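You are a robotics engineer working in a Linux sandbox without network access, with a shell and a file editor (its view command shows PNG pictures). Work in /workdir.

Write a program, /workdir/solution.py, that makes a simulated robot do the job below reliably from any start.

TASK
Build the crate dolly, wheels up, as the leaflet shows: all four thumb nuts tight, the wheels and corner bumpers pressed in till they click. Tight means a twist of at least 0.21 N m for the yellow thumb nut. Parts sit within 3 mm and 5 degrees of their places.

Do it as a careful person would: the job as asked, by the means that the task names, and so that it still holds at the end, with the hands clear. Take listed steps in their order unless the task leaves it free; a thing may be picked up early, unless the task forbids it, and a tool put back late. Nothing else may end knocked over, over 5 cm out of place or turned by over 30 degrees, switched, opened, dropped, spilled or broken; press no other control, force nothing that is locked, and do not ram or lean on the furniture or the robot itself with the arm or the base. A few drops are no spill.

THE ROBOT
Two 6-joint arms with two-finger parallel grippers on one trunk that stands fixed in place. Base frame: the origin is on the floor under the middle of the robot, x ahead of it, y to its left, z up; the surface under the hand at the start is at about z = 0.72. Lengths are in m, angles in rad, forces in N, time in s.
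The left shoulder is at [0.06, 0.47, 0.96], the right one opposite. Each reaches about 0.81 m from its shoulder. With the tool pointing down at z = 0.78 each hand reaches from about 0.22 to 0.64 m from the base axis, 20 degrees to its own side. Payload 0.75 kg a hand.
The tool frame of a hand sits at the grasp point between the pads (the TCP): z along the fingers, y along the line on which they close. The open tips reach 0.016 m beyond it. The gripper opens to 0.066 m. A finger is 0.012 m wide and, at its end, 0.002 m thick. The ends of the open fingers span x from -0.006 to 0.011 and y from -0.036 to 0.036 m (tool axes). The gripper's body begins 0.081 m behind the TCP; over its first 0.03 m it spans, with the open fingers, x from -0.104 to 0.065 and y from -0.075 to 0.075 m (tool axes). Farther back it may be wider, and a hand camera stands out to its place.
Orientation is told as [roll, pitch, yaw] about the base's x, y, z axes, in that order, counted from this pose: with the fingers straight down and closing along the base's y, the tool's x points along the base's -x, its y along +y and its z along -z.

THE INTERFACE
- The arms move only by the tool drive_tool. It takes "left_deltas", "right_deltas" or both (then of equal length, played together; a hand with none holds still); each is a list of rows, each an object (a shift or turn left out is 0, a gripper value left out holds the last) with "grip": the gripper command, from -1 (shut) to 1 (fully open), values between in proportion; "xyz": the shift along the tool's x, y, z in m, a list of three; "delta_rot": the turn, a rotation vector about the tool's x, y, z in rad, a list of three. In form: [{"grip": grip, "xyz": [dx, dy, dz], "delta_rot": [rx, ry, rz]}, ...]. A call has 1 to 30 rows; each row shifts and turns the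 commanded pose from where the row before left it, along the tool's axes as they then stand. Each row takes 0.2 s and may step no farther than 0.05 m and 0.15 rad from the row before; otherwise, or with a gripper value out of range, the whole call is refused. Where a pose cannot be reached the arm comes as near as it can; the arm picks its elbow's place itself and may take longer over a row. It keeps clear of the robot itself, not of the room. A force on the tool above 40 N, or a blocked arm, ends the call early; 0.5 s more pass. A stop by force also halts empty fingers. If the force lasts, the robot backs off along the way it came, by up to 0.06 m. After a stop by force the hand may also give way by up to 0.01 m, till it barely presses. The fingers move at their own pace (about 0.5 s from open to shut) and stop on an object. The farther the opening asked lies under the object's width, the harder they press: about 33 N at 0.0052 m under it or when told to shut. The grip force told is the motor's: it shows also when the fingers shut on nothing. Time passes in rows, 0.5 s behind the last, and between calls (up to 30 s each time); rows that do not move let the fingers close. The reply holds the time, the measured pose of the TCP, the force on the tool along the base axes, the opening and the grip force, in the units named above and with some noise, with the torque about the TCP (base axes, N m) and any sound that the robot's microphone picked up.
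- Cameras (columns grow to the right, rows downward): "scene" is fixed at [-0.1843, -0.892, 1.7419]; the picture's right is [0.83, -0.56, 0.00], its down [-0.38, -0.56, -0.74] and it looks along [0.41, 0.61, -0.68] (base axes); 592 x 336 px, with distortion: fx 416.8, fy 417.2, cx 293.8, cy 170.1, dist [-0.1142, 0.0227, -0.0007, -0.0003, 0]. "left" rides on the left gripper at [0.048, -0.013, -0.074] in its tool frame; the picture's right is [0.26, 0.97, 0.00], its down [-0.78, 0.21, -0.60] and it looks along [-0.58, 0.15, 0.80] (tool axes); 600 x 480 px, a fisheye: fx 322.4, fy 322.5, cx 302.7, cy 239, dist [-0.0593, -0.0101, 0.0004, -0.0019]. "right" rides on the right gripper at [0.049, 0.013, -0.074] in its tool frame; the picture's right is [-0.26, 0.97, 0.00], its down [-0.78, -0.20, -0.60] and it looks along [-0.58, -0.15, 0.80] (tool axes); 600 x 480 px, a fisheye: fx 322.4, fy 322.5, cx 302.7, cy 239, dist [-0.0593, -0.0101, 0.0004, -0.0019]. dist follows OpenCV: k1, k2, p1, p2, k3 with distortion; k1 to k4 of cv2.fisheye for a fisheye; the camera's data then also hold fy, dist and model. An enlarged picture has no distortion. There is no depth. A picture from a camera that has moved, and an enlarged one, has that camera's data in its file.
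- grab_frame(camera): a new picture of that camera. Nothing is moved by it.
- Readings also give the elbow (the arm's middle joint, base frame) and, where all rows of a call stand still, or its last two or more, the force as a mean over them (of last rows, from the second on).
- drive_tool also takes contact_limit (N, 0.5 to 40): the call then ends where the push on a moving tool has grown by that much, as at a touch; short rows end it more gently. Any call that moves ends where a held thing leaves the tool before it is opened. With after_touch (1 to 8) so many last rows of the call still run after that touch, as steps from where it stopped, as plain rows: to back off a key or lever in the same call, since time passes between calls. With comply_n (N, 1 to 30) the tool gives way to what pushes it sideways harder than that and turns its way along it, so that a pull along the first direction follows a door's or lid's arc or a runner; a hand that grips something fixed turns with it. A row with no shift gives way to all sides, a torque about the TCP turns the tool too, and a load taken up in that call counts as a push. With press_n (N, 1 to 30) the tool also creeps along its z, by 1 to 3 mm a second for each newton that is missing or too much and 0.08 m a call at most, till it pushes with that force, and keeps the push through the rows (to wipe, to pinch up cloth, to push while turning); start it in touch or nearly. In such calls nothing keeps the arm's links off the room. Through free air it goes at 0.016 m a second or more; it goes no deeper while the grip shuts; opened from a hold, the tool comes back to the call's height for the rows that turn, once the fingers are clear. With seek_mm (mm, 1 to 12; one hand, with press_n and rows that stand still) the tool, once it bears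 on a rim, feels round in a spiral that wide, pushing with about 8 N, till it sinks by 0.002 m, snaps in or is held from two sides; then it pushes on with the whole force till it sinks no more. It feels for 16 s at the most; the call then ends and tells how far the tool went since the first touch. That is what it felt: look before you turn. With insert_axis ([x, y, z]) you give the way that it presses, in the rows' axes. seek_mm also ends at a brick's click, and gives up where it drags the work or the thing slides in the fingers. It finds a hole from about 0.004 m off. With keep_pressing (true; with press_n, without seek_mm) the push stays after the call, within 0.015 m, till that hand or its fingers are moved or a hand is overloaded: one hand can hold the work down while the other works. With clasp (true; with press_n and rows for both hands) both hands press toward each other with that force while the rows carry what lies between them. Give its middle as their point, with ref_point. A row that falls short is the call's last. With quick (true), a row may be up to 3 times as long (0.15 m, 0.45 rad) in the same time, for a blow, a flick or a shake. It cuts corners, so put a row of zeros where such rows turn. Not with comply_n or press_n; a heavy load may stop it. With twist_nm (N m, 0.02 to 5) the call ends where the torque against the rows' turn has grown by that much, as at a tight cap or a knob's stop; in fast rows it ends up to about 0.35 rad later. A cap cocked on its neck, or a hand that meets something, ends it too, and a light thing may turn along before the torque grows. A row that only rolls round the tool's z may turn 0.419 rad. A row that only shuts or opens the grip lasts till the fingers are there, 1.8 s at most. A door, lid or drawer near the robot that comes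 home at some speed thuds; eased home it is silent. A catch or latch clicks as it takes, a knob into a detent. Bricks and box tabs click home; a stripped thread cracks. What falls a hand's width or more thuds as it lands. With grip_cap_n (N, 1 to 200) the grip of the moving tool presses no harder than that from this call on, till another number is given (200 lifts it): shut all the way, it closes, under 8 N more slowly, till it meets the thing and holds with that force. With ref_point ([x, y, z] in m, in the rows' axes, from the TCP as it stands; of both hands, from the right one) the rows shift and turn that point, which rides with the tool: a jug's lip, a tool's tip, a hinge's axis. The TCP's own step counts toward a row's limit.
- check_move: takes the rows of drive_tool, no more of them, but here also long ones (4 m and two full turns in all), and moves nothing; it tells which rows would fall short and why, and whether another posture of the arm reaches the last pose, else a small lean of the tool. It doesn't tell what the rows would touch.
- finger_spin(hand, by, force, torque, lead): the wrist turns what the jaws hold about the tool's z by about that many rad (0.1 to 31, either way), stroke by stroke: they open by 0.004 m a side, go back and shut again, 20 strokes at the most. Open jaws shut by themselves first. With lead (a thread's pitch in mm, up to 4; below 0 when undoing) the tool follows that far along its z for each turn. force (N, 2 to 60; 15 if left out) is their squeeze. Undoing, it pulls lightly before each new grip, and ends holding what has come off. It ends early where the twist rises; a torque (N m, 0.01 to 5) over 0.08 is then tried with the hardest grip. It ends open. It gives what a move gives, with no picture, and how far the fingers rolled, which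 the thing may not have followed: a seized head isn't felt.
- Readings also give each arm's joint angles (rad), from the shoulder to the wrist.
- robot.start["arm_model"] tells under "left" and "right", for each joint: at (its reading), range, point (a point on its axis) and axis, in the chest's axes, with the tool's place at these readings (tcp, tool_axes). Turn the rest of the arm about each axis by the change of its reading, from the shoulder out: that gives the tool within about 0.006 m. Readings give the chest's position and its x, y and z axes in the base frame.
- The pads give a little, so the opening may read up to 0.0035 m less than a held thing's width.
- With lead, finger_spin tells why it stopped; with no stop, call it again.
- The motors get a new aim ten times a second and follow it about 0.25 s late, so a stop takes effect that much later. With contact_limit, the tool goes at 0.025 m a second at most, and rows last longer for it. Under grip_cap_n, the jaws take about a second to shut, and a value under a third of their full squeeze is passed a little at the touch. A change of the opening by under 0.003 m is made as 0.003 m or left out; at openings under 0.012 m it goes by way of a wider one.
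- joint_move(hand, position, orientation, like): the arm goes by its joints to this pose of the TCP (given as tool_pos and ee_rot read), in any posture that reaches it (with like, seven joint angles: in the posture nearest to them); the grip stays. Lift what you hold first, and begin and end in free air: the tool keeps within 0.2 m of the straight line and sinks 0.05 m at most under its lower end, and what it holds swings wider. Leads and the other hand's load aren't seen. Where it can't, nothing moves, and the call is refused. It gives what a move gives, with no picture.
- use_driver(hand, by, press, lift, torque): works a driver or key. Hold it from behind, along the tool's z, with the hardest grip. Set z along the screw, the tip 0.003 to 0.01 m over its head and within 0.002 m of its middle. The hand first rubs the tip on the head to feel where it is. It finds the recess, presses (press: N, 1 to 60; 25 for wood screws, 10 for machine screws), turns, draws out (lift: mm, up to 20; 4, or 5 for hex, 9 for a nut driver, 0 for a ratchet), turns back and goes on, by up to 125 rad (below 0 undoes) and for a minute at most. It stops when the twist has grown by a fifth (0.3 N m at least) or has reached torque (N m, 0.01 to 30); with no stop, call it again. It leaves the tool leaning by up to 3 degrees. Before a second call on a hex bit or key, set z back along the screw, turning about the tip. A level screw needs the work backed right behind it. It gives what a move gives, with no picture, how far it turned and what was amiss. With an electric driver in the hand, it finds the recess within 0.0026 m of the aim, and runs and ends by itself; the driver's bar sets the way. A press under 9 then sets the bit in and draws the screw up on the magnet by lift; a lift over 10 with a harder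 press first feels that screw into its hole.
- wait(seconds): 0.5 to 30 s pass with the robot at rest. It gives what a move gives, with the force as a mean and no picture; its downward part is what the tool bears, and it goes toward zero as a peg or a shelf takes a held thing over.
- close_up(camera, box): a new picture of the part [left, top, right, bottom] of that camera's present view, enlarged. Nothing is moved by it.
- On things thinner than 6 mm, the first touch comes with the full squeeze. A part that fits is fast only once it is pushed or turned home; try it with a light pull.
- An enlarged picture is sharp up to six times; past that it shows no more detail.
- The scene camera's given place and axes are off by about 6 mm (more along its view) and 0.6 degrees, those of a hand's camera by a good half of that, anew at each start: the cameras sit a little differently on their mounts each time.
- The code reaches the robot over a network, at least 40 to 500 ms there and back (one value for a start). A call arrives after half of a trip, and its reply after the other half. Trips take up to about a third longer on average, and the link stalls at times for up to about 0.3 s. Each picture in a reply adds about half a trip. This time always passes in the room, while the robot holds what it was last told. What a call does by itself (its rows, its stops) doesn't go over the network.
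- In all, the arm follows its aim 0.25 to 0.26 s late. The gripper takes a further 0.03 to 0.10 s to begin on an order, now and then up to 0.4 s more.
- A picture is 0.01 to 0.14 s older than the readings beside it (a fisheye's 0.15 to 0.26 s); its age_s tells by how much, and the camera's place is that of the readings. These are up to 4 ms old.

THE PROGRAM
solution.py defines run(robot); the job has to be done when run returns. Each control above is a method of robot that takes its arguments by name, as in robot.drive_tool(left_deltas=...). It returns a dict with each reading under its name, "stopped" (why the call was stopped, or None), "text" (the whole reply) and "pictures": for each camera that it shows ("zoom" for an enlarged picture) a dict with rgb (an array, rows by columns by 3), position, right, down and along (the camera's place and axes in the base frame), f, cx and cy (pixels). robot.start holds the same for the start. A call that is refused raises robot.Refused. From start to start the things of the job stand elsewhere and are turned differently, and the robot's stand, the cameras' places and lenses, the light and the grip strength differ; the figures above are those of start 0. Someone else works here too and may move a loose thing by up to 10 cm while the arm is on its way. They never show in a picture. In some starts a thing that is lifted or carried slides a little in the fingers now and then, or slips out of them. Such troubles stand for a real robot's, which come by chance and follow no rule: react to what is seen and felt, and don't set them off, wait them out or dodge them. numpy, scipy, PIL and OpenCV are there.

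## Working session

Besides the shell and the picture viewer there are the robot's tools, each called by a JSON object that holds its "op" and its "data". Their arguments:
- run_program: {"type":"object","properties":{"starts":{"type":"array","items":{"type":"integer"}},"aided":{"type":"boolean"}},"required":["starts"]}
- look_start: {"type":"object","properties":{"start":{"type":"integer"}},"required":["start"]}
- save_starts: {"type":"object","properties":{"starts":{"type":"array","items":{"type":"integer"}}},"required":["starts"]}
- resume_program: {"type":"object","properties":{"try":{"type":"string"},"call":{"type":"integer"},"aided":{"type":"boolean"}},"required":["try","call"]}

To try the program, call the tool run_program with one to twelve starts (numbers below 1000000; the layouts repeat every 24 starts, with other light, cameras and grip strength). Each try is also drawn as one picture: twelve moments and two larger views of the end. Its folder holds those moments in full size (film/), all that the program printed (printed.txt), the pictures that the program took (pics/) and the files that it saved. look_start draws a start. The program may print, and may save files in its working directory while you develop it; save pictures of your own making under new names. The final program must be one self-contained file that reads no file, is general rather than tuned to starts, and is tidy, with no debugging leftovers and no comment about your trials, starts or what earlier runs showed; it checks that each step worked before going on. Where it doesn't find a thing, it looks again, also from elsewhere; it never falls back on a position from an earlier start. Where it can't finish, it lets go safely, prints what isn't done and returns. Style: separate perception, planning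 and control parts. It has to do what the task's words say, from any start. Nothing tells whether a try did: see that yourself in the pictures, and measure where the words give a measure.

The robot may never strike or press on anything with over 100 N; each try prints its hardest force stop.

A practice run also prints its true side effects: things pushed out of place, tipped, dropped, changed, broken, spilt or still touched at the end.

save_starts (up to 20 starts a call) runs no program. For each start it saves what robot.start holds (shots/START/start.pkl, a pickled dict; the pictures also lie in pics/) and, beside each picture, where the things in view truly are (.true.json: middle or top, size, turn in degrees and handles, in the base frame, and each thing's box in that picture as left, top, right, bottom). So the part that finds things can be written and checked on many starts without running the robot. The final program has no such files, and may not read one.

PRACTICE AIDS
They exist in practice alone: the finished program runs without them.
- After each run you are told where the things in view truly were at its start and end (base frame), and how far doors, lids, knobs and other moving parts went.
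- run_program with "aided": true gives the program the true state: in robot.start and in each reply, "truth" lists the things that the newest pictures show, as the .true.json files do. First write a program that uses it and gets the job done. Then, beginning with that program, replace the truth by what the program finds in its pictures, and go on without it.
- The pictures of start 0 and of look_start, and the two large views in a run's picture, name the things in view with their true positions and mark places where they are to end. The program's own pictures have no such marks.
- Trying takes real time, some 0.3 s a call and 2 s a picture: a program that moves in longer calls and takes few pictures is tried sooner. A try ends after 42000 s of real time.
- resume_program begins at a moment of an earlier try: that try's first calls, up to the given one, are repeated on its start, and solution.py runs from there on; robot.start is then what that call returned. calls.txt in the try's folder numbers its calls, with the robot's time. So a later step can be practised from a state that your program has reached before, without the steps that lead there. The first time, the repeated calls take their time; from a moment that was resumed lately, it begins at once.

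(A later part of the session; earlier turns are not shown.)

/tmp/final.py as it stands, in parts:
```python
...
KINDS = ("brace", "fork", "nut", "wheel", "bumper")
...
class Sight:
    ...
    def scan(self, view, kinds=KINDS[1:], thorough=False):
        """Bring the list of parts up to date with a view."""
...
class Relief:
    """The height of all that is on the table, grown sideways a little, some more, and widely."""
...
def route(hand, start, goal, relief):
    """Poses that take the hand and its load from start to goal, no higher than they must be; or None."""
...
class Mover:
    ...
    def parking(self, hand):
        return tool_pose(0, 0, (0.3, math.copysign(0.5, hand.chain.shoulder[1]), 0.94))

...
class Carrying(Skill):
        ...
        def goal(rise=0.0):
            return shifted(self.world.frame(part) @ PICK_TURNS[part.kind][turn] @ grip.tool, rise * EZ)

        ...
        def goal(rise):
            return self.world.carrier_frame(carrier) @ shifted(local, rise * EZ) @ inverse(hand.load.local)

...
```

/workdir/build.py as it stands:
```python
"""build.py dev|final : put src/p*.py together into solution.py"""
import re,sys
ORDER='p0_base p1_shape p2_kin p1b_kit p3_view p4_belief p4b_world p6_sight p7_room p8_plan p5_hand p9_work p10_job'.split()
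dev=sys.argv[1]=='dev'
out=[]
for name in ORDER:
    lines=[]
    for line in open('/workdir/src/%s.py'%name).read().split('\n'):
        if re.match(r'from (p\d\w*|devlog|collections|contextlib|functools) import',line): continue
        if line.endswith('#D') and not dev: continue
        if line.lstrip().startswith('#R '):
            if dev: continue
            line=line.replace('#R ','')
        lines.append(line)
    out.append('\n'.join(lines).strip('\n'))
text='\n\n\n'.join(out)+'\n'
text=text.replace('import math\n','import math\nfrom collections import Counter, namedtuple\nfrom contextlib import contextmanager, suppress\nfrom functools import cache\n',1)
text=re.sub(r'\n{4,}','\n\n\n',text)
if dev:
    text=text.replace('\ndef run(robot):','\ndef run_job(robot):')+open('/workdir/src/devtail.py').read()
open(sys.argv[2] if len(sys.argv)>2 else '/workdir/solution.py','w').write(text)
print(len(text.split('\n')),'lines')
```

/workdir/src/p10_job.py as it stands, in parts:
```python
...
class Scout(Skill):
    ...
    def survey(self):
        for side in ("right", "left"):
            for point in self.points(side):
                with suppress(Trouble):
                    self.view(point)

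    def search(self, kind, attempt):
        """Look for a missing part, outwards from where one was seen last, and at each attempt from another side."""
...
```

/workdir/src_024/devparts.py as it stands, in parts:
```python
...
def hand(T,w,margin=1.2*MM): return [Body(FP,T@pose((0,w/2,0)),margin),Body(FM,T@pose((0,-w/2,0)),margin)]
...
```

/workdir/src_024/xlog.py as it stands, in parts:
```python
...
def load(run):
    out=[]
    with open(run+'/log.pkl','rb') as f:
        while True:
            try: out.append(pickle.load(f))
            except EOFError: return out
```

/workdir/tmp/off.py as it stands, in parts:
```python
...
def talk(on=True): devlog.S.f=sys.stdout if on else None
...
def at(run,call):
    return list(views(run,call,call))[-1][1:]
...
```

```bash
cd /workdir/tmp; cat > t_sm.py <<'EOF'
from off import *
import p10_job
talk()
run='024_start93'
L=[n for n,name,kw,rep,t in load('/workdir/runs/'+run) if name=='grab_frame' and kw['camera']!='scene']
print(len(L),L[-12:])
job,v=at(run,L[-3])
talk(False)
job.mover.travel=lambda hand,goal: print('travel',hand.side,(goal[:3,3]*1000).round(), route(hand,job.mover.parking(hand),goal,Relief(job.world)) is not None,end='; ')
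for h in job.rig.hands.values(): h.grip=lambda w:None
job.sight.look=lambda h:v
for kind in KINDS:
    t=time.time(); print(kind,[(p*1000).round() for p in job.sight.scan(v,[kind],v.eye)],'%.1fs'%(time.time()-t))
job.sight.scan=lambda *a:[np.array([.4,.3,.73])]
for k in range(4): print(job.scout.search('fork',k))
job.scout.survey()
EOF
timeout 500 python3 t_sm.py 2>&1 | cut -c1-1300; cd ..; python3 build.py final tmp/final.py; python3 tmp/lint.py tmp/final.py; awk 'length>120' tmp/final.py
```

```text
505 [1279, 1281, 1283, 1285, 1287, 1289, 1293, 1295, 1303, 1305, 1320, 1321]
   anchor deck 0.64 374 [ 0.   0.1 -1.  -7.6 -5.5 -1.6] 
   anchor mat 0.71 164 [ 0.3  0.3 -0.1  0.7  0.6  2. ] 
   anchor deck 0.67 390 [ 0.2  0.  -1.7 -8.9 -5.7 -1. ] doubt 2
   anchor mat 0.71 114 [-0.8  1.8  0.1  6.9  2.4 -0.3] doubt 1
   anchor deck 0.64 458 [-0.2 -0.2 -0.5  5.8 -8.   0.9] 
   anchor mat 0.80 195 [-0.3 -0.6 -0.7 -1.3  2.5 -1.6] 
   anchor deck 0.64 423 [-0.  -0.5 -1.7  7.4 -8.2  1.7] doubt 2
   anchor mat 0.82 141 [-1.2 -1.9 -0.4 -6.7  4.3 -0.5] doubt 1
brace [] 0.0s
fork [] 0.0s
nut [] 0.0s
wheel [] 0.2s
bumper [] 1.3s
travel left [472. 370. 861.] True; travel left [477. 285. 861.] True; travel left [375. 315. 861.] True; travel left [301. 288. 861.] True; travel left [494. 480. 861.] True; travel left [634. 480. 861.] True; travel left [603. 288. 854.] True; travel left [479. 109. 877.] True; travel left [425. 122. 879.] True; travel left [306. 124. 884.] True; travel left [304.  92. 884.] True; travel left [297. 480. 861.] True; travel right [ 425. -118.  880.] True; travel right [ 479. -169.  878.] True; travel right [ 308. -120.  885.] True; travel right [ 304. -153.  885.] True; travel right [ 300. -348.  862.] True; travel right [ 476. -345.  862.] True; travel right [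 625. -344.  862.] True; travel right [ 633. -540.  862.] True; travel right [ 493. -539.  862.] True; travel right [ 295. -538.  862.] True; False
travel left [480. 351. 833.] True; travel left [483. 266. 833.] True; travel left [380. 296. 833.] True; travel left [305. 268. 833.] True; travel left [504. 462. 833.] True; travel left [644. 462. 854.] True; travel left [620. 253. 828.] True; travel left [483.  89. 849.] True; travel left [428. 102. 851.] True; travel left [308. 104. 856.] True; travel left [305.  72. 856.] True; travel left [307. 462. 833.] True; travel right [ 454. -118.  852.] True; travel right [ 507. -171.  849.] True; travel right [ 336. -117.  857.] True; travel right [ 333. -150.  857.] True; travel right [ 328. -351.  834.] True; travel right [ 504. -351.  834.] True; travel right [ 643. -367.  829.] True; travel right [ 647. -565.  829.] True; travel right [ 519. -551.  834.] True; travel right [ 320. -551.  834.] True; False
travel left [485. 398. 899.] True; travel left [492. 312. 899.] True; travel left [390. 342. 899.] True; travel left [319. 313. 899.] True; travel left [503. 509. 899.] True; travel left [625. 532. 889.] True; travel left [626. 337. 889.] True; travel left [498. 133. 915.] True; travel left [444. 146. 917.] True; travel left [328. 146. 922.] True; travel left [326. 114. 922.] True; travel left [306. 509. 899.] True; travel right [405. -86. 917.] True; travel right [ 461. -136.  915.] True; travel right [284. -90. 922.] True; travel right [ 282. -122.  922.] True; travel right [ 284. -313.  900.] True; travel right [ 463. -309.  900.] True; travel right [ 593. -287.  890.] True; travel right [ 628. -502.  900.] True; travel right [ 489. -501.  900.] True; travel right [ 292. -500.  900.] True; False
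travel left [501. 335. 842.] True; travel left [503. 248. 842.] True; travel left [400. 277. 842.] True; travel left [323. 248. 842.] True; travel left [528. 448. 842.] True; travel left [444.  81. 860.] True; travel left [322.  81. 865.] True; travel left [319.  48. 865.] True; travel left [330. 448. 842.] True; travel right [473. -98. 861.] True; travel right [ 527. -152.  859.] True; travel right [353. -96. 866.] True; travel right [ 350. -129.  866.] True; travel right [ 349. -334.  843.] True; travel right [ 526. -336.  843.] True; travel right [ 544. -541.  843.] True; travel right [ 346. -542.  843.] True; False
travel right [ 472. -172.  896.] True; travel right [ 298. -156.  904.] True; travel right [ 293. -349.  881.] True; travel right [ 288. -537.  881.] True; travel right [ 486. -539.  881.] True; travel right [ 469. -346.  881.] True; travel right [ 619. -345.  881.] True; travel right [ 626. -539.  881.] True; travel left [473. 111. 896.] True; travel left [298.  95. 903.] True; travel left [295. 290. 880.] True; travel left [290. 480. 880.] True; travel left [487. 480. 880.] True; travel left [470. 287. 880.] True; travel left [594. 289. 872.] True; travel left [627. 480. 880.] True; 
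3203 lines
once: ['__len__', '__str__']
undefined: ['refusal']
attr never read: []
twice: []
```

```bash
cd /workdir; python3 build.py dev; rm -rf src_025; cp -r src src_025; df -h /workdir | tail -1
```

```text
3315 lines
/dev/vda        252G  3.9G   78G   5% /
```

{"op": "run_program", "data": {"starts": [96,97,98,99,100,101,102,103,104,105,106,107], "aided": false}}

```text
start 96: the program ran to its end; ended at 1808 s after 1174 calls; force stops 0; side effects: none; picture: runs/025_start96/film.png
truly, at the start (base frame, m): dolly brace middle [0.307, 0.142, 0.74], turned -90.0 degrees; dolly brace middle [0.307, -0.202, 0.74], turned -90.0 degrees; wheel fork middle [0.416, 0.228, 0.747], turned -90.0 degrees; wheel fork middle [0.543, 0.228, 0.747], turned -90.0 degrees; wheel fork middle [0.415, -0.288, 0.747], turned -90.0 degrees; wheel fork middle [0.542, -0.288, 0.747], turned -90.0 degrees; yellow thumb nut middle [0.249, 0.135, 0.728], turned 79.0 degrees; dolly wheel middle [0.541, 0.473, 0.739], turned 72.0 degrees; corner bumper middle [0.436, 0.355, 0.736], turned -78.0 degrees; yellow thumb nut middle [0.456, 0.426, 0.728], turned 94.0 degrees; dolly wheel middle [0.61, 0.34, 0.745], turned -20.0 degrees; corner bumper middle [0.547, 0.363, 0.736], turned -90.0 degrees; yellow thumb nut middle [0.377, -0.355, 0.734], turned -90.0 degrees; dolly wheel middle [0.457, -0.358, 0.751], turned -90.0 degrees; corner bumper middle [0.395, -0.44, 0.736], turned 124.0 degrees; yellow thumb nut middle [0.295, -0.425, 0.734], turned 108.0 degrees
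truly, at the end (base frame, m): dolly brace middle [0.548, -0.03, 0.746], turned -90.0 degrees; dolly brace middle [0.416, -0.03, 0.746], turned -90.0 degrees; wheel fork middle [0.415, 0.078, 0.771], turned 180.0 degrees; wheel fork middle [0.549, 0.077, 0.771], turned 180.0 degrees; wheel fork middle [0.548, -0.136, 0.771], turned 0.0 degrees; wheel fork middle [0.416, -0.135, 0.771], turned 0.0 degrees; yellow thumb nut middle [0.548, 0.042, 0.761], turned 147.0 degrees; dolly wheel middle [0.416, 0.106, 0.784], turned 180.0 degrees; corner bumper middle [0.594, 0.157, 0.753], turned -139.0 degrees; yellow thumb nut middle [0.416, 0.042, 0.761], turned -74.0 degrees; dolly wheel middle [0.549, 0.106, 0.784], turned 179.0 degrees; corner bumper middle [0.37, 0.158, 0.753], turned -162.0 degrees; yellow thumb nut middle [0.415, -0.102, 0.761], turned 40.0 degrees; dolly wheel middle [0.548, -0.165, 0.784], turned 0.0 degrees; corner bumper middle [0.593, -0.217, 0.753], turned -70.0 degrees; yellow thumb nut middle [0.547, -0.102, 0.761], turned -168.0 degrees
The dolly is built.

start 97: the program ran to its end; ended at 2397 s after 1223 calls; force stops 0; side effects: none; picture: runs/025_start97/film.png
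truly, at the start (base frame, m): dolly brace middle [0.307, 0.092, 0.74], turned -90.0 degrees; dolly brace middle [0.307, -0.252, 0.74], turned -90.0 degrees; wheel fork middle [0.415, 0.178, 0.747], turned -90.0 degrees; wheel fork middle [0.542, 0.178, 0.747], turned -90.0 degrees; wheel fork middle [0.415, -0.338, 0.747], turned -90.0 degrees; wheel fork middle [0.542, -0.338, 0.747], turned -90.0 degrees; yellow thumb nut middle [0.401, 0.243, 0.734], turned 26.0 degrees; dolly wheel middle [0.57, 0.423, 0.739], turned 91.0 degrees; corner bumper middle [0.337, 0.352, 0.734], turned -52.0 degrees; yellow thumb nut middle [0.318, 0.298, 0.734], turned 89.0 degrees; dolly wheel middle [0.606, 0.255, 0.745], turned -88.0 degrees; corner bumper middle [0.547, 0.313, 0.736], turned -90.0 degrees; yellow thumb nut middle [0.377, -0.405, 0.734], turned -90.0 degrees; dolly wheel middle [0.457, -0.408, 0.751], turned -90.0 degrees; corner bumper middle [0.603, -0.524, 0.73], turned -42.0 degrees; yellow thumb nut middle [0.545, -0.529, 0.728], turned 175.0 degrees
truly, at the end (base frame, m): dolly brace middle [0.55, -0.081, 0.746], turned -91.0 degrees; dolly brace middle [0.417, -0.08, 0.746], turned -91.0 degrees; wheel fork middle [0.418, 0.026, 0.771], turned 180.0 degrees; wheel fork middle [0.551, 0.024, 0.771], turned 179.0 degrees; wheel fork middle [0.549, -0.188, 0.771], turned 0.0 degrees; wheel fork middle [0.416, -0.187, 0.771], turned 0.0 degrees; yellow thumb nut middle [0.418, -0.008, 0.761], turned -112.0 degrees; dolly wheel middle [0.419, 0.055, 0.784], turned 179.0 degrees; corner bumper middle [0.373, 0.107, 0.753], turned -51.0 degrees; yellow thumb nut middle [0.55, -0.01, 0.761], turned -23.0 degrees; dolly wheel middle [0.552, 0.053, 0.784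], turned 179.0 degrees; corner bumper middle [0.597, 0.105, 0.753], turned -150.0 degrees; yellow thumb nut middle [0.417, -0.152, 0.761], turned 36.0 degrees; dolly wheel middle [0.549, -0.217, 0.784], turned 180.0 degrees; corner bumper middle [0.594, -0.269, 0.753], turned 17.0 degrees; yellow thumb nut middle [0.549, -0.154, 0.761], turned -134.0 degrees
The dolly is built.

start 98: the program ran to its end; ended at 2157 s after 1267 calls; force stops 0; side effects: none; picture: runs/025_start98/film.png
truly, at the start (base frame, m): dolly brace middle [0.307, 0.142, 0.74], turned -90.0 degrees; dolly brace middle [0.307, -0.202, 0.74], turned -90.0 degrees; wheel fork middle [0.399, 0.307, 0.747], turned 176.0 degrees; wheel fork middle [0.542, 0.228, 0.747], turned -90.0 degrees; wheel fork middle [0.415, -0.288, 0.747], turned -90.0 degrees; wheel fork middle [0.542, -0.288, 0.747], turned -90.0 degrees; yellow thumb nut middle [0.471, 0.346, 0.734], turned 111.0 degrees; dolly wheel middle [0.487, 0.439, 0.739], turned -55.0 degrees; corner bumper middle [0.295, 0.389, 0.736], turned 38.0 degrees; yellow thumb nut middle [0.452, 0.28, 0.734], turned -9.0 degrees; dolly wheel middle [0.547, 0.298, 0.751], turned -90.0 degrees; corner bumper middle [0.547, 0.363, 0.736], turned -90.0 degrees; yellow thumb nut middle [0.377, -0.355, 0.734], turned -90.0 degrees; dolly wheel middle [0.457, -0.358, 0.751], turned -90.0 degrees; corner bumper middle [0.457, -0.485, 0.73], turned -59.0 degrees; yellow thumb nut middle [0.377, -0.42, 0.734], turned -90.0 degrees
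truly, at the end (base frame, m): dolly brace middle [0.548, -0.03, 0.746], turned -90.0 degrees; dolly brace middle [0.417, -0.03, 0.746], turned -90.0 degrees; wheel fork middle [0.549, 0.078, 0.771], turned -180.0 degrees; wheel fork middle [0.417, 0.077, 0.771], turned -180.0 degrees; wheel fork middle [0.549, -0.136, 0.771], turned 0.0 degrees; wheel fork middle [0.417, -0.136, 0.771], turned 0.0 degrees; yellow thumb nut middle [0.549, 0.043, 0.761], turned 81.0 degrees; dolly wheel middle [0.417, 0.106, 0.784], turned -179.0 degrees; corner bumper middle [0.37, 0.158, 0.753], turned -6.0 degrees; yellow thumb nut middle [0.417, 0.043, 0.761], turned -74.0 degrees; dolly wheel middle [0.549, 0.106, 0.784], turned -180.0 degrees; corner bumper middle [0.594, 0.158, 0.753], turned 147.0 degrees; yellow thumb nut middle [0.549, -0.101, 0.761], turned 41.0 degrees; dolly wheel middle [0.549, -0.164, 0.784], turned -180.0 degrees; corner bumper middle [0.595, -0.216, 0.753], turned 31.0 degrees; yellow thumb nut middle [0.417, -0.101, 0.761], turned 29.0 degrees
The dolly is built.

start 99: the program ran to its end; ended at 2003 s after 1279 calls; force stops 0; side effects: none; picture: runs/025_start99/film.png
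truly, at the start (base frame, m): dolly brace middle [0.357, 0.192, 0.74], turned -90.0 degrees; dolly brace middle [0.357, -0.152, 0.74], turned -90.0 degrees; wheel fork middle [0.465, 0.32, 0.747], turned 17.0 degrees; wheel fork middle [0.592, 0.278, 0.747], turned -90.0 degrees; wheel fork middle [0.465, -0.238, 0.747], turned -90.0 degrees; wheel fork middle [0.632, -0.248, 0.747], turned -80.0 degrees; yellow thumb nut middle [0.548, 0.519, 0.728], turned 76.0 degrees; dolly wheel middle [0.464, 0.417, 0.745], turned 83.0 degrees; corner bumper middle [0.467, 0.499, 0.73], turned -68.0 degrees; yellow thumb nut middle [0.523, 0.428, 0.734], turned 78.0 degrees; dolly wheel middle [0.595, 0.358, 0.745], turned 167.0 degrees; corner bumper middle [0.597, 0.413, 0.736], turned -90.0 degrees; yellow thumb nut middle [0.427, -0.305, 0.734], turned -90.0 degrees; dolly wheel middle [0.507, -0.308, 0.751], turned -90.0 degrees; corner bumper middle [0.413, -0.392, 0.736], turned -114.0 degrees; yellow thumb nut middle [0.671, -0.387, 0.731], turned -89.0 degrees
truly, at the end (base frame, m): dolly brace middle [0.465, 0.021, 0.746], turned -90.0 degrees; dolly brace middle [0.596, 0.02, 0.746], turned -90.0 degrees; wheel fork middle [0.596, 0.128, 0.771], turned -180.0 degrees; wheel fork middle [0.465, 0.126, 0.771], turned -180.0 degrees; wheel fork middle [0.466, -0.086, 0.771], turned 0.0 degrees; wheel fork middle [0.598, -0.085, 0.771], turned 0.0 degrees; yellow thumb nut middle [0.464, 0.092, 0.761], turned 39.0 degrees; dolly wheel middle [0.465, 0.155, 0.784], turned -179.0 degrees; corner bumper middle [0.642, 0.208, 0.753], turned -176.0 degrees; yellow thumb nut middle [0.596, 0.093, 0.761], turned -1.0 degrees; dolly wheel middle [0.466, -0.114, 0.784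], turned -180.0 degrees; corner bumper middle [0.418, 0.207, 0.753], turned -77.0 degrees; yellow thumb nut middle [0.597, -0.051, 0.761], turned 178.0 degrees; dolly wheel middle [0.598, -0.114, 0.784], turned 0.0 degrees; corner bumper middle [0.643, -0.166, 0.753], turned 6.0 degrees; yellow thumb nut middle [0.465, -0.052, 0.761], turned -140.0 degrees
The dolly is built.

start 100: the program ran to its end; ended at 2112 s after 1218 calls; force stops 0; side effects: none; picture: runs/025_start100/film.png
truly, at the start (base frame, m): dolly brace middle [0.307, 0.192, 0.74], turned -90.0 degrees; dolly brace middle [0.307, -0.152, 0.74], turned -90.0 degrees; wheel fork middle [0.424, 0.295, 0.747], turned 12.0 degrees; wheel fork middle [0.543, 0.278, 0.747], turned -90.0 degrees; wheel fork middle [0.415, -0.238, 0.747], turned -90.0 degrees; wheel fork middle [0.542, -0.238, 0.747], turned -90.0 degrees; yellow thumb nut middle [0.333, 0.521, 0.728], turned 113.0 degrees; dolly wheel middle [0.282, 0.436, 0.745], turned 131.0 degrees; corner bumper middle [0.503, 0.506, 0.73], turned 13.0 degrees; yellow thumb nut middle [0.354, 0.45, 0.728], turned 78.0 degrees; dolly wheel middle [0.505, 0.391, 0.745], turned 116.0 degrees; corner bumper middle [0.607, 0.405, 0.736], turned -158.0 degrees; yellow thumb nut middle [0.377, -0.305, 0.734], turned -90.0 degrees; dolly wheel middle [0.429, -0.304, 0.745], turned -79.0 degrees; corner bumper middle [0.436, -0.422, 0.73], turned 65.0 degrees; yellow thumb nut middle [0.515, -0.337, 0.734], turned 171.0 degrees
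truly, at the end (base frame, m): dolly brace middle [0.416, 0.021, 0.746], turned -90.0 degrees; dolly brace middle [0.549, 0.021, 0.746], turned -90.0 degrees; wheel fork middle [0.548, 0.127, 0.771], turned -180.0 degrees; wheel fork middle [0.416, 0.127, 0.771], turned 180.0 degrees; wheel fork middle [0.416, -0.085, 0.771], turned 0.0 degrees; wheel fork middle [0.549, -0.085, 0.771], turned 0.0 degrees; yellow thumb nut middle [0.416, 0.092, 0.761], turned 78.0 degrees; dolly wheel middle [0.416, 0.156, 0.784], turned -179.0 degrees; corner bumper middle [0.593, 0.208, 0.753], turned -133.0 degrees; yellow thumb nut middle [0.548, 0.093, 0.761], turned -34.0 degrees; dolly wheel middle [0.548, 0.156, 0.784], turned -180.0 degrees; corner bumper middle [0.369, 0.207, 0.753], turned -52.0 degrees; yellow thumb nut middle [0.417, -0.052, 0.761], turned -63.0 degrees; dolly wheel middle [0.416, -0.114, 0.784], turned 180.0 degrees; corner bumper middle [0.595, -0.166, 0.753], turned 112.0 degrees; yellow thumb nut middle [0.549, -0.051, 0.761], turned 165.0 degrees
The dolly is built.

start 101: the program ran to its end; ended at 1978 s after 1292 calls; force stops 0; side effects: none; picture: runs/025_start101/film.png
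truly, at the start (base frame, m): dolly brace middle [0.407, 0.192, 0.74], turned -90.0 degrees; dolly brace middle [0.407, -0.152, 0.74], turned -90.0 degrees; wheel fork middle [0.516, 0.278, 0.747], turned -90.0 degrees; wheel fork middle [0.643, 0.278, 0.747], turned -90.0 degrees; wheel fork middle [0.515, -0.238, 0.747], turned -90.0 degrees; wheel fork middle [0.642, -0.238, 0.747], turned -90.0 degrees; yellow thumb nut middle [0.388, 0.487, 0.728], turned -164.0 degrees; dolly wheel middle [0.486, 0.464, 0.739], turned 5.0 degrees; corner bumper middle [0.5, 0.408, 0.736], turned -1.0 degrees; yellow thumb nut middle [0.634, 0.494, 0.728], turned 96.0 degrees; dolly wheel middle [0.691, 0.34, 0.745], turned 10.0 degrees; corner bumper middle [0.674, 0.414, 0.736], turned -180.0 degrees; yellow thumb nut middle [0.499, -0.313, 0.734], turned -145.0 degrees; dolly wheel middle [0.557, -0.308, 0.751], turned -90.0 degrees; corner bumper middle [0.729, -0.433, 0.73], turned 81.0 degrees; yellow thumb nut middle [0.391, -0.382, 0.734], turned -8.0 degrees
truly, at the end (base frame, m): dolly brace middle [0.517, 0.018, 0.746], turned -90.0 degrees; dolly brace middle [0.649, 0.018, 0.746], turned -90.0 degrees; wheel fork middle [0.648, 0.125, 0.771], turned -180.0 degrees; wheel fork middle [0.516, 0.124, 0.771], turned -180.0 degrees; wheel fork middle [0.649, -0.088, 0.771], turned 0.0 degrees; wheel fork middle [0.517, -0.089, 0.771], turned 0.0 degrees; yellow thumb nut middle [0.516, 0.09, 0.761], turned -92.0 degrees; dolly wheel middle [0.516, 0.153, 0.784], turned -180.0 degrees; corner bumper middle [0.694, 0.205, 0.753], turned -124.0 degrees; yellow thumb nut middle [0.648, 0.09, 0.761], turned 60.0 degrees; dolly wheel middle [0.648, 0.154, 0.784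], turned 179.0 degrees; corner bumper middle [0.47, 0.205, 0.753], turned -75.0 degrees; yellow thumb nut middle [0.516, -0.054, 0.761], turned -55.0 degrees; dolly wheel middle [0.649, -0.116, 0.784], turned -180.0 degrees; corner bumper middle [0.471, -0.169, 0.753], turned 152.0 degrees; yellow thumb nut middle [0.648, -0.054, 0.761], turned -122.0 degrees
The dolly is built.

start 102: the program ran to its end; ended at 2085 s after 1275 calls; force stops 0; side effects: none; picture: runs/025_start102/film.png
truly, at the start (base frame, m): dolly brace middle [0.357, 0.042, 0.74], turned -90.0 degrees; dolly brace middle [0.357, -0.302, 0.74], turned -90.0 degrees; wheel fork middle [0.465, 0.128, 0.747], turned -90.0 degrees; wheel fork middle [0.592, 0.128, 0.747], turned -90.0 degrees; wheel fork middle [0.475, -0.401, 0.747], turned 88.0 degrees; wheel fork middle [0.592, -0.388, 0.747], turned -90.0 degrees; yellow thumb nut middle [0.369, 0.256, 0.734], turned 127.0 degrees; dolly wheel middle [0.437, 0.307, 0.739], turned 94.0 degrees; corner bumper middle [0.535, 0.343, 0.73], turned -173.0 degrees; yellow thumb nut middle [0.301, 0.106, 0.728], turned -121.0 degrees; dolly wheel middle [0.597, 0.198, 0.751], turned -90.0 degrees; corner bumper middle [0.62, 0.267, 0.736], turned -64.0 degrees; yellow thumb nut middle [0.427, -0.455, 0.734], turned -90.0 degrees; dolly wheel middle [0.507, -0.458, 0.751], turned -90.0 degrees; corner bumper middle [0.651, -0.532, 0.736], turned 112.0 degrees; yellow thumb nut middle [0.515, -0.579, 0.728], turned -114.0 degrees
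truly, at the end (base frame, m): dolly brace middle [0.599, -0.127, 0.746], turned -89.0 degrees; dolly brace middle [0.467, -0.129, 0.746], turned 91.0 degrees; wheel fork middle [0.465, -0.022, 0.771], turned -180.0 degrees; wheel fork middle [0.598, -0.021, 0.771], turned -179.0 degrees; wheel fork middle [0.469, -0.235, 0.771], turned 1.0 degrees; wheel fork middle [0.601, -0.233, 0.771], turned 1.0 degrees; yellow thumb nut middle [0.598, -0.055, 0.761], turned 3.0 degrees; dolly wheel middle [0.465, 0.006, 0.784], turned -180.0 degrees; corner bumper middle [0.418, 0.058, 0.753], turned 96.0 degrees; yellow thumb nut middle [0.466, -0.057, 0.761], turned 163.0 degrees; dolly wheel middle [0.598, 0.007, 0.784], turned 1.0 degrees; corner bumper middle [0.642, 0.06, 0.753], turned -92.0 degrees; yellow thumb nut middle [0.468, -0.201, 0.761], turned -61.0 degrees; dolly wheel middle [0.601, -0.261, 0.784], turned -179.0 degrees; corner bumper middle [0.423, -0.316, 0.753], turned -88.0 degrees; yellow thumb nut middle [0.6, -0.199, 0.761], turned 176.0 degrees
The dolly is built.

start 103: the program ran to its end; ended at 1950 s after 1256 calls; force stops 0; side effects: none; picture: runs/025_start103/film.png
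truly, at the start (base frame, m): dolly brace middle [0.357, 0.192, 0.74], turned -90.0 degrees; dolly brace middle [0.357, -0.152, 0.74], turned -90.0 degrees; wheel fork middle [0.478, 0.486, 0.741], turned -87.0 degrees; wheel fork middle [0.637, 0.258, 0.747], turned -90.0 degrees; wheel fork middle [0.47, -0.222, 0.747], turned -104.0 degrees; wheel fork middle [0.592, -0.238, 0.747], turned -90.0 degrees; yellow thumb nut middle [0.293, 0.08, 0.728], turned 54.0 degrees; dolly wheel middle [0.434, 0.364, 0.745], turned -110.0 degrees; corner bumper middle [0.451, 0.286, 0.736], turned -113.0 degrees; yellow thumb nut middle [0.296, 0.211, 0.728], turned 114.0 degrees; dolly wheel middle [0.597, 0.348, 0.751], turned -90.0 degrees; corner bumper middle [0.664, 0.332, 0.736], turned 86.0 degrees; yellow thumb nut middle [0.427, -0.305, 0.734], turned -90.0 degrees; dolly wheel middle [0.507, -0.308, 0.751], turned -90.0 degrees; corner bumper middle [0.336, -0.375, 0.736], turned 3.0 degrees; yellow thumb nut middle [0.416, -0.395, 0.734], turned 46.0 degrees
truly, at the end (base frame, m): dolly brace middle [0.465, 0.022, 0.746], turned -90.0 degrees; dolly brace middle [0.597, 0.022, 0.746], turned -90.0 degrees; wheel fork middle [0.597, 0.128, 0.771], turned -180.0 degrees; wheel fork middle [0.465, 0.127, 0.771], turned -180.0 degrees; wheel fork middle [0.466, -0.085, 0.771], turned 0.0 degrees; wheel fork middle [0.598, -0.085, 0.771], turned 0.0 degrees; yellow thumb nut middle [0.464, 0.093, 0.761], turned -101.0 degrees; dolly wheel middle [0.464, 0.156, 0.784], turned -180.0 degrees; corner bumper middle [0.642, 0.209, 0.753], turned 106.0 degrees; yellow thumb nut middle [0.596, 0.094, 0.761], turned -99.0 degrees; dolly wheel middle [0.597, 0.157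, 0.784], turned 0.0 degrees; corner bumper middle [0.418, 0.208, 0.753], turned -150.0 degrees; yellow thumb nut middle [0.465, -0.051, 0.761], turned -91.0 degrees; dolly wheel middle [0.599, -0.113, 0.784], turned -180.0 degrees; corner bumper middle [0.42, -0.166, 0.753], turned 142.0 degrees; yellow thumb nut middle [0.597, -0.05, 0.761], turned 1.0 degrees
The dolly is built.

start 104: the program ran to its end; ended at 1941 s after 1299 calls; force stops 0; side effects: none; picture: runs/025_start104/film.png
truly, at the start (base frame, m): dolly brace middle [0.357, 0.092, 0.74], turned -90.0 degrees; dolly brace middle [0.357, -0.252, 0.74], turned -90.0 degrees; wheel fork middle [0.466, 0.178, 0.747], turned -90.0 degrees; wheel fork middle [0.604, 0.18, 0.747], turned 81.0 degrees; wheel fork middle [0.465, -0.338, 0.747], turned -90.0 degrees; wheel fork middle [0.601, -0.339, 0.747], turned 84.0 degrees; yellow thumb nut middle [0.646, 0.397, 0.728], turned -13.0 degrees; dolly wheel middle [0.51, 0.305, 0.745], turned -168.0 degrees; corner bumper middle [0.574, 0.412, 0.73], turned 60.0 degrees; yellow thumb nut middle [0.403, 0.305, 0.734], turned -116.0 degrees; dolly wheel middle [0.656, 0.273, 0.745], turned 71.0 degrees; corner bumper middle [0.597, 0.313, 0.736], turned -90.0 degrees; yellow thumb nut middle [0.427, -0.405, 0.734], turned -90.0 degrees; dolly wheel middle [0.507, -0.408, 0.751], turned -90.0 degrees; corner bumper middle [0.539, -0.507, 0.735], turned 172.0 degrees; yellow thumb nut middle [0.336, -0.508, 0.731], turned 143.0 degrees
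truly, at the end (base frame, m): dolly brace middle [0.598, -0.079, 0.746], turned -90.0 degrees; dolly brace middle [0.466, -0.081, 0.746], turned -89.0 degrees; wheel fork middle [0.465, 0.026, 0.771], turned -179.0 degrees; wheel fork middle [0.597, 0.027, 0.771], turned -180.0 degrees; wheel fork middle [0.599, -0.186, 0.771], turned 1.0 degrees; wheel fork middle [0.467, -0.187, 0.771], turned 1.0 degrees; yellow thumb nut middle [0.464, -0.008, 0.761], turned -77.0 degrees; dolly wheel middle [0.596, 0.055, 0.784], turned 180.0 degrees; corner bumper middle [0.417, 0.106, 0.753], turned 0.0 degrees; yellow thumb nut middle [0.596, -0.007, 0.761], turned -57.0 degrees; dolly wheel middle [0.465, 0.055, 0.784], turned -180.0 degrees; corner bumper middle [0.641, 0.108, 0.753], turned 121.0 degrees; yellow thumb nut middle [0.598, -0.151, 0.761], turned -140.0 degrees; dolly wheel middle [0.599, -0.215, 0.784], turned -179.0 degrees; corner bumper middle [0.421, -0.268, 0.753], turned -39.0 degrees; yellow thumb nut middle [0.466, -0.152, 0.761], turned -94.0 degrees
The dolly is built.

start 105: the program ran to its end; ended at 1922 s after 1161 calls; force stops 0; side effects: none; picture: runs/025_start105/film.png
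truly, at the start (base frame, m): dolly brace middle [0.307, 0.142, 0.74], turned -90.0 degrees; dolly brace middle [0.307, -0.202, 0.74], turned -90.0 degrees; wheel fork middle [0.416, 0.228, 0.747], turned -90.0 degrees; wheel fork middle [0.543, 0.228, 0.747], turned -90.0 degrees; wheel fork middle [0.439, -0.271, 0.747], turned 84.0 degrees; wheel fork middle [0.557, -0.275, 0.747], turned 77.0 degrees; yellow thumb nut middle [0.368, 0.352, 0.734], turned -64.0 degrees; dolly wheel middle [0.403, 0.434, 0.739], turned 92.0 degrees; corner bumper middle [0.251, 0.202, 0.73], turned 154.0 degrees; yellow thumb nut middle [0.273, 0.431, 0.728], turned -73.0 degrees; dolly wheel middle [0.504, 0.29, 0.745], turned 20.0 degrees; corner bumper middle [0.524, 0.368, 0.736], turned 135.0 degrees; yellow thumb nut middle [0.373, -0.336, 0.734], turned 96.0 degrees; dolly wheel middle [0.457, -0.358, 0.751], turned -90.0 degrees; corner bumper middle [0.323, -0.482, 0.73], turned 171.0 degrees; yellow thumb nut middle [0.584, -0.412, 0.734], turned -97.0 degrees
truly, at the end (base frame, m): dolly brace middle [0.55, -0.03, 0.746], turned -90.0 degrees; dolly brace middle [0.417, -0.031, 0.746], turned -89.0 degrees; wheel fork middle [0.417, 0.076, 0.771], turned -179.0 degrees; wheel fork middle [0.549, 0.076, 0.771], turned -180.0 degrees; wheel fork middle [0.419, -0.137, 0.771], turned 0.0 degrees; wheel fork middle [0.55, -0.137, 0.771], turned 0.0 degrees; yellow thumb nut middle [0.417, 0.042, 0.761], turned 168.0 degrees; dolly wheel middle [0.416, 0.104, 0.784], turned -179.0 degrees; corner bumper middle [0.37, 0.157, 0.753], turned 110.0 degrees; yellow thumb nut middle [0.549, 0.043, 0.761], turned 117.0 degrees; dolly wheel middle [0.549, 0.105, 0.784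], turned -180.0 degrees; corner bumper middle [0.594, 0.158, 0.753], turned 2.0 degrees; yellow thumb nut middle [0.55, -0.101, 0.761], turned 136.0 degrees; dolly wheel middle [0.551, -0.165, 0.784], turned 0.0 degrees; corner bumper middle [0.372, -0.217, 0.753], turned -113.0 degrees; yellow thumb nut middle [0.418, -0.102, 0.761], turned -35.0 degrees
The dolly is built.

start 106: the program ran to its end; ended at 2157 s after 1311 calls; force stops 0; side effects: none; picture: runs/025_start106/film.png
truly, at the start (base frame, m): dolly brace middle [0.407, 0.042, 0.74], turned -90.0 degrees; dolly brace middle [0.407, -0.302, 0.74], turned -90.0 degrees; wheel fork middle [0.587, 0.384, 0.741], turned 9.0 degrees; wheel fork middle [0.642, 0.128, 0.747], turned -90.0 degrees; wheel fork middle [0.515, -0.388, 0.747], turned -90.0 degrees; wheel fork middle [0.648, -0.389, 0.747], turned 63.0 degrees; yellow thumb nut middle [0.386, 0.259, 0.734], turned 166.0 degrees; dolly wheel middle [0.531, 0.139, 0.745], turned -83.0 degrees; corner bumper middle [0.443, 0.336, 0.73], turned 55.0 degrees; yellow thumb nut middle [0.502, 0.212, 0.734], turned 102.0 degrees; dolly wheel middle [0.647, 0.198, 0.751], turned -90.0 degrees; corner bumper middle [0.647, 0.263, 0.736], turned -90.0 degrees; yellow thumb nut middle [0.36, -0.379, 0.728], turned -175.0 degrees; dolly wheel middle [0.557, -0.458, 0.751], turned -90.0 degrees; corner bumper middle [0.638, -0.583, 0.73], turned 179.0 degrees; yellow thumb nut middle [0.725, -0.579, 0.728], turned -12.0 degrees
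truly, at the end (base frame, m): dolly brace middle [0.65, -0.13, 0.746], turned -90.0 degrees; dolly brace middle [0.518, -0.13, 0.746], turned -90.0 degrees; wheel fork middle [0.518, -0.024, 0.771], turned 179.0 degrees; wheel fork middle [0.651, -0.025, 0.771], turned 180.0 degrees; wheel fork middle [0.65, -0.237, 0.771], turned 0.0 degrees; wheel fork middle [0.518, -0.237, 0.771], turned 0.0 degrees; yellow thumb nut middle [0.518, -0.059, 0.761], turned 88.0 degrees; dolly wheel middle [0.651, 0.003, 0.784], turned -180.0 degrees; corner bumper middle [0.472, 0.057, 0.753], turned -33.0 degrees; yellow thumb nut middle [0.65, -0.059, 0.761], turned -103.0 degrees; dolly wheel middle [0.518, 0.004, 0.784], turned -1.0 degrees; corner bumper middle [0.696, 0.056, 0.753], turned 162.0 degrees; yellow thumb nut middle [0.649, -0.203, 0.761], turned 1.0 degrees; dolly wheel middle [0.65, -0.266, 0.784], turned 180.0 degrees; corner bumper middle [0.471, -0.317, 0.753], turned -135.0 degrees; yellow thumb nut middle [0.517, -0.203, 0.761], turned -60.0 degrees
The dolly is built.

start 107: the program ran to its end; ended at 2287 s after 1205 calls; force stops 0; side effects: none; picture: runs/025_start107/film.png
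truly, at the start (base frame, m): dolly brace middle [0.307, 0.142, 0.74], turned -90.0 degrees; dolly brace middle [0.307, -0.202, 0.74], turned -90.0 degrees; wheel fork middle [0.415, 0.228, 0.747], turned -90.0 degrees; wheel fork middle [0.542, 0.228, 0.747], turned -90.0 degrees; wheel fork middle [0.41, -0.306, 0.747], turned 92.0 degrees; wheel fork middle [0.542, -0.288, 0.747], turned -90.0 degrees; yellow thumb nut middle [0.292, 0.359, 0.734], turned -82.0 degrees; dolly wheel middle [0.405, 0.299, 0.745], turned -161.0 degrees; corner bumper middle [0.46, 0.404, 0.734], turned 79.0 degrees; yellow thumb nut middle [0.319, 0.437, 0.728], turned -122.0 degrees; dolly wheel middle [0.547, 0.298, 0.751], turned -90.0 degrees; corner bumper middle [0.568, 0.362, 0.736], turned -150.0 degrees; yellow thumb nut middle [0.377, -0.355, 0.734], turned -90.0 degrees; dolly wheel middle [0.457, -0.358, 0.751], turned -90.0 degrees; corner bumper middle [0.414, -0.436, 0.736], turned -15.0 degrees; yellow thumb nut middle [0.603, -0.428, 0.734], turned -15.0 degrees
truly, at the end (base frame, m): dolly brace middle [0.551, -0.033, 0.746], turned -90.0 degrees; dolly brace middle [0.419, -0.034, 0.746], turned -90.0 degrees; wheel fork middle [0.419, 0.072, 0.771], turned -180.0 degrees; wheel fork middle [0.552, 0.073, 0.771], turned -180.0 degrees; wheel fork middle [0.419, -0.14, 0.771], turned 0.0 degrees; wheel fork middle [0.552, -0.139, 0.771], turned 0.0 degrees; yellow thumb nut middle [0.419, 0.038, 0.761], turned -32.0 degrees; dolly wheel middle [0.419, 0.101, 0.784], turned -180.0 degrees; corner bumper middle [0.373, 0.153, 0.753], turned -57.0 degrees; yellow thumb nut middle [0.551, 0.039, 0.761], turned 96.0 degrees; dolly wheel middle [0.552, 0.102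, 0.784], turned 0.0 degrees; corner bumper middle [0.597, 0.154, 0.753], turned 14.0 degrees; yellow thumb nut middle [0.419, -0.106, 0.761], turned 41.0 degrees; dolly wheel middle [0.552, -0.168, 0.784], turned 0.0 degrees; corner bumper middle [0.373, -0.221, 0.753], turned 30.0 degrees; yellow thumb nut middle [0.551, -0.105, 0.761], turned 8.0 degrees
The dolly is built.
```

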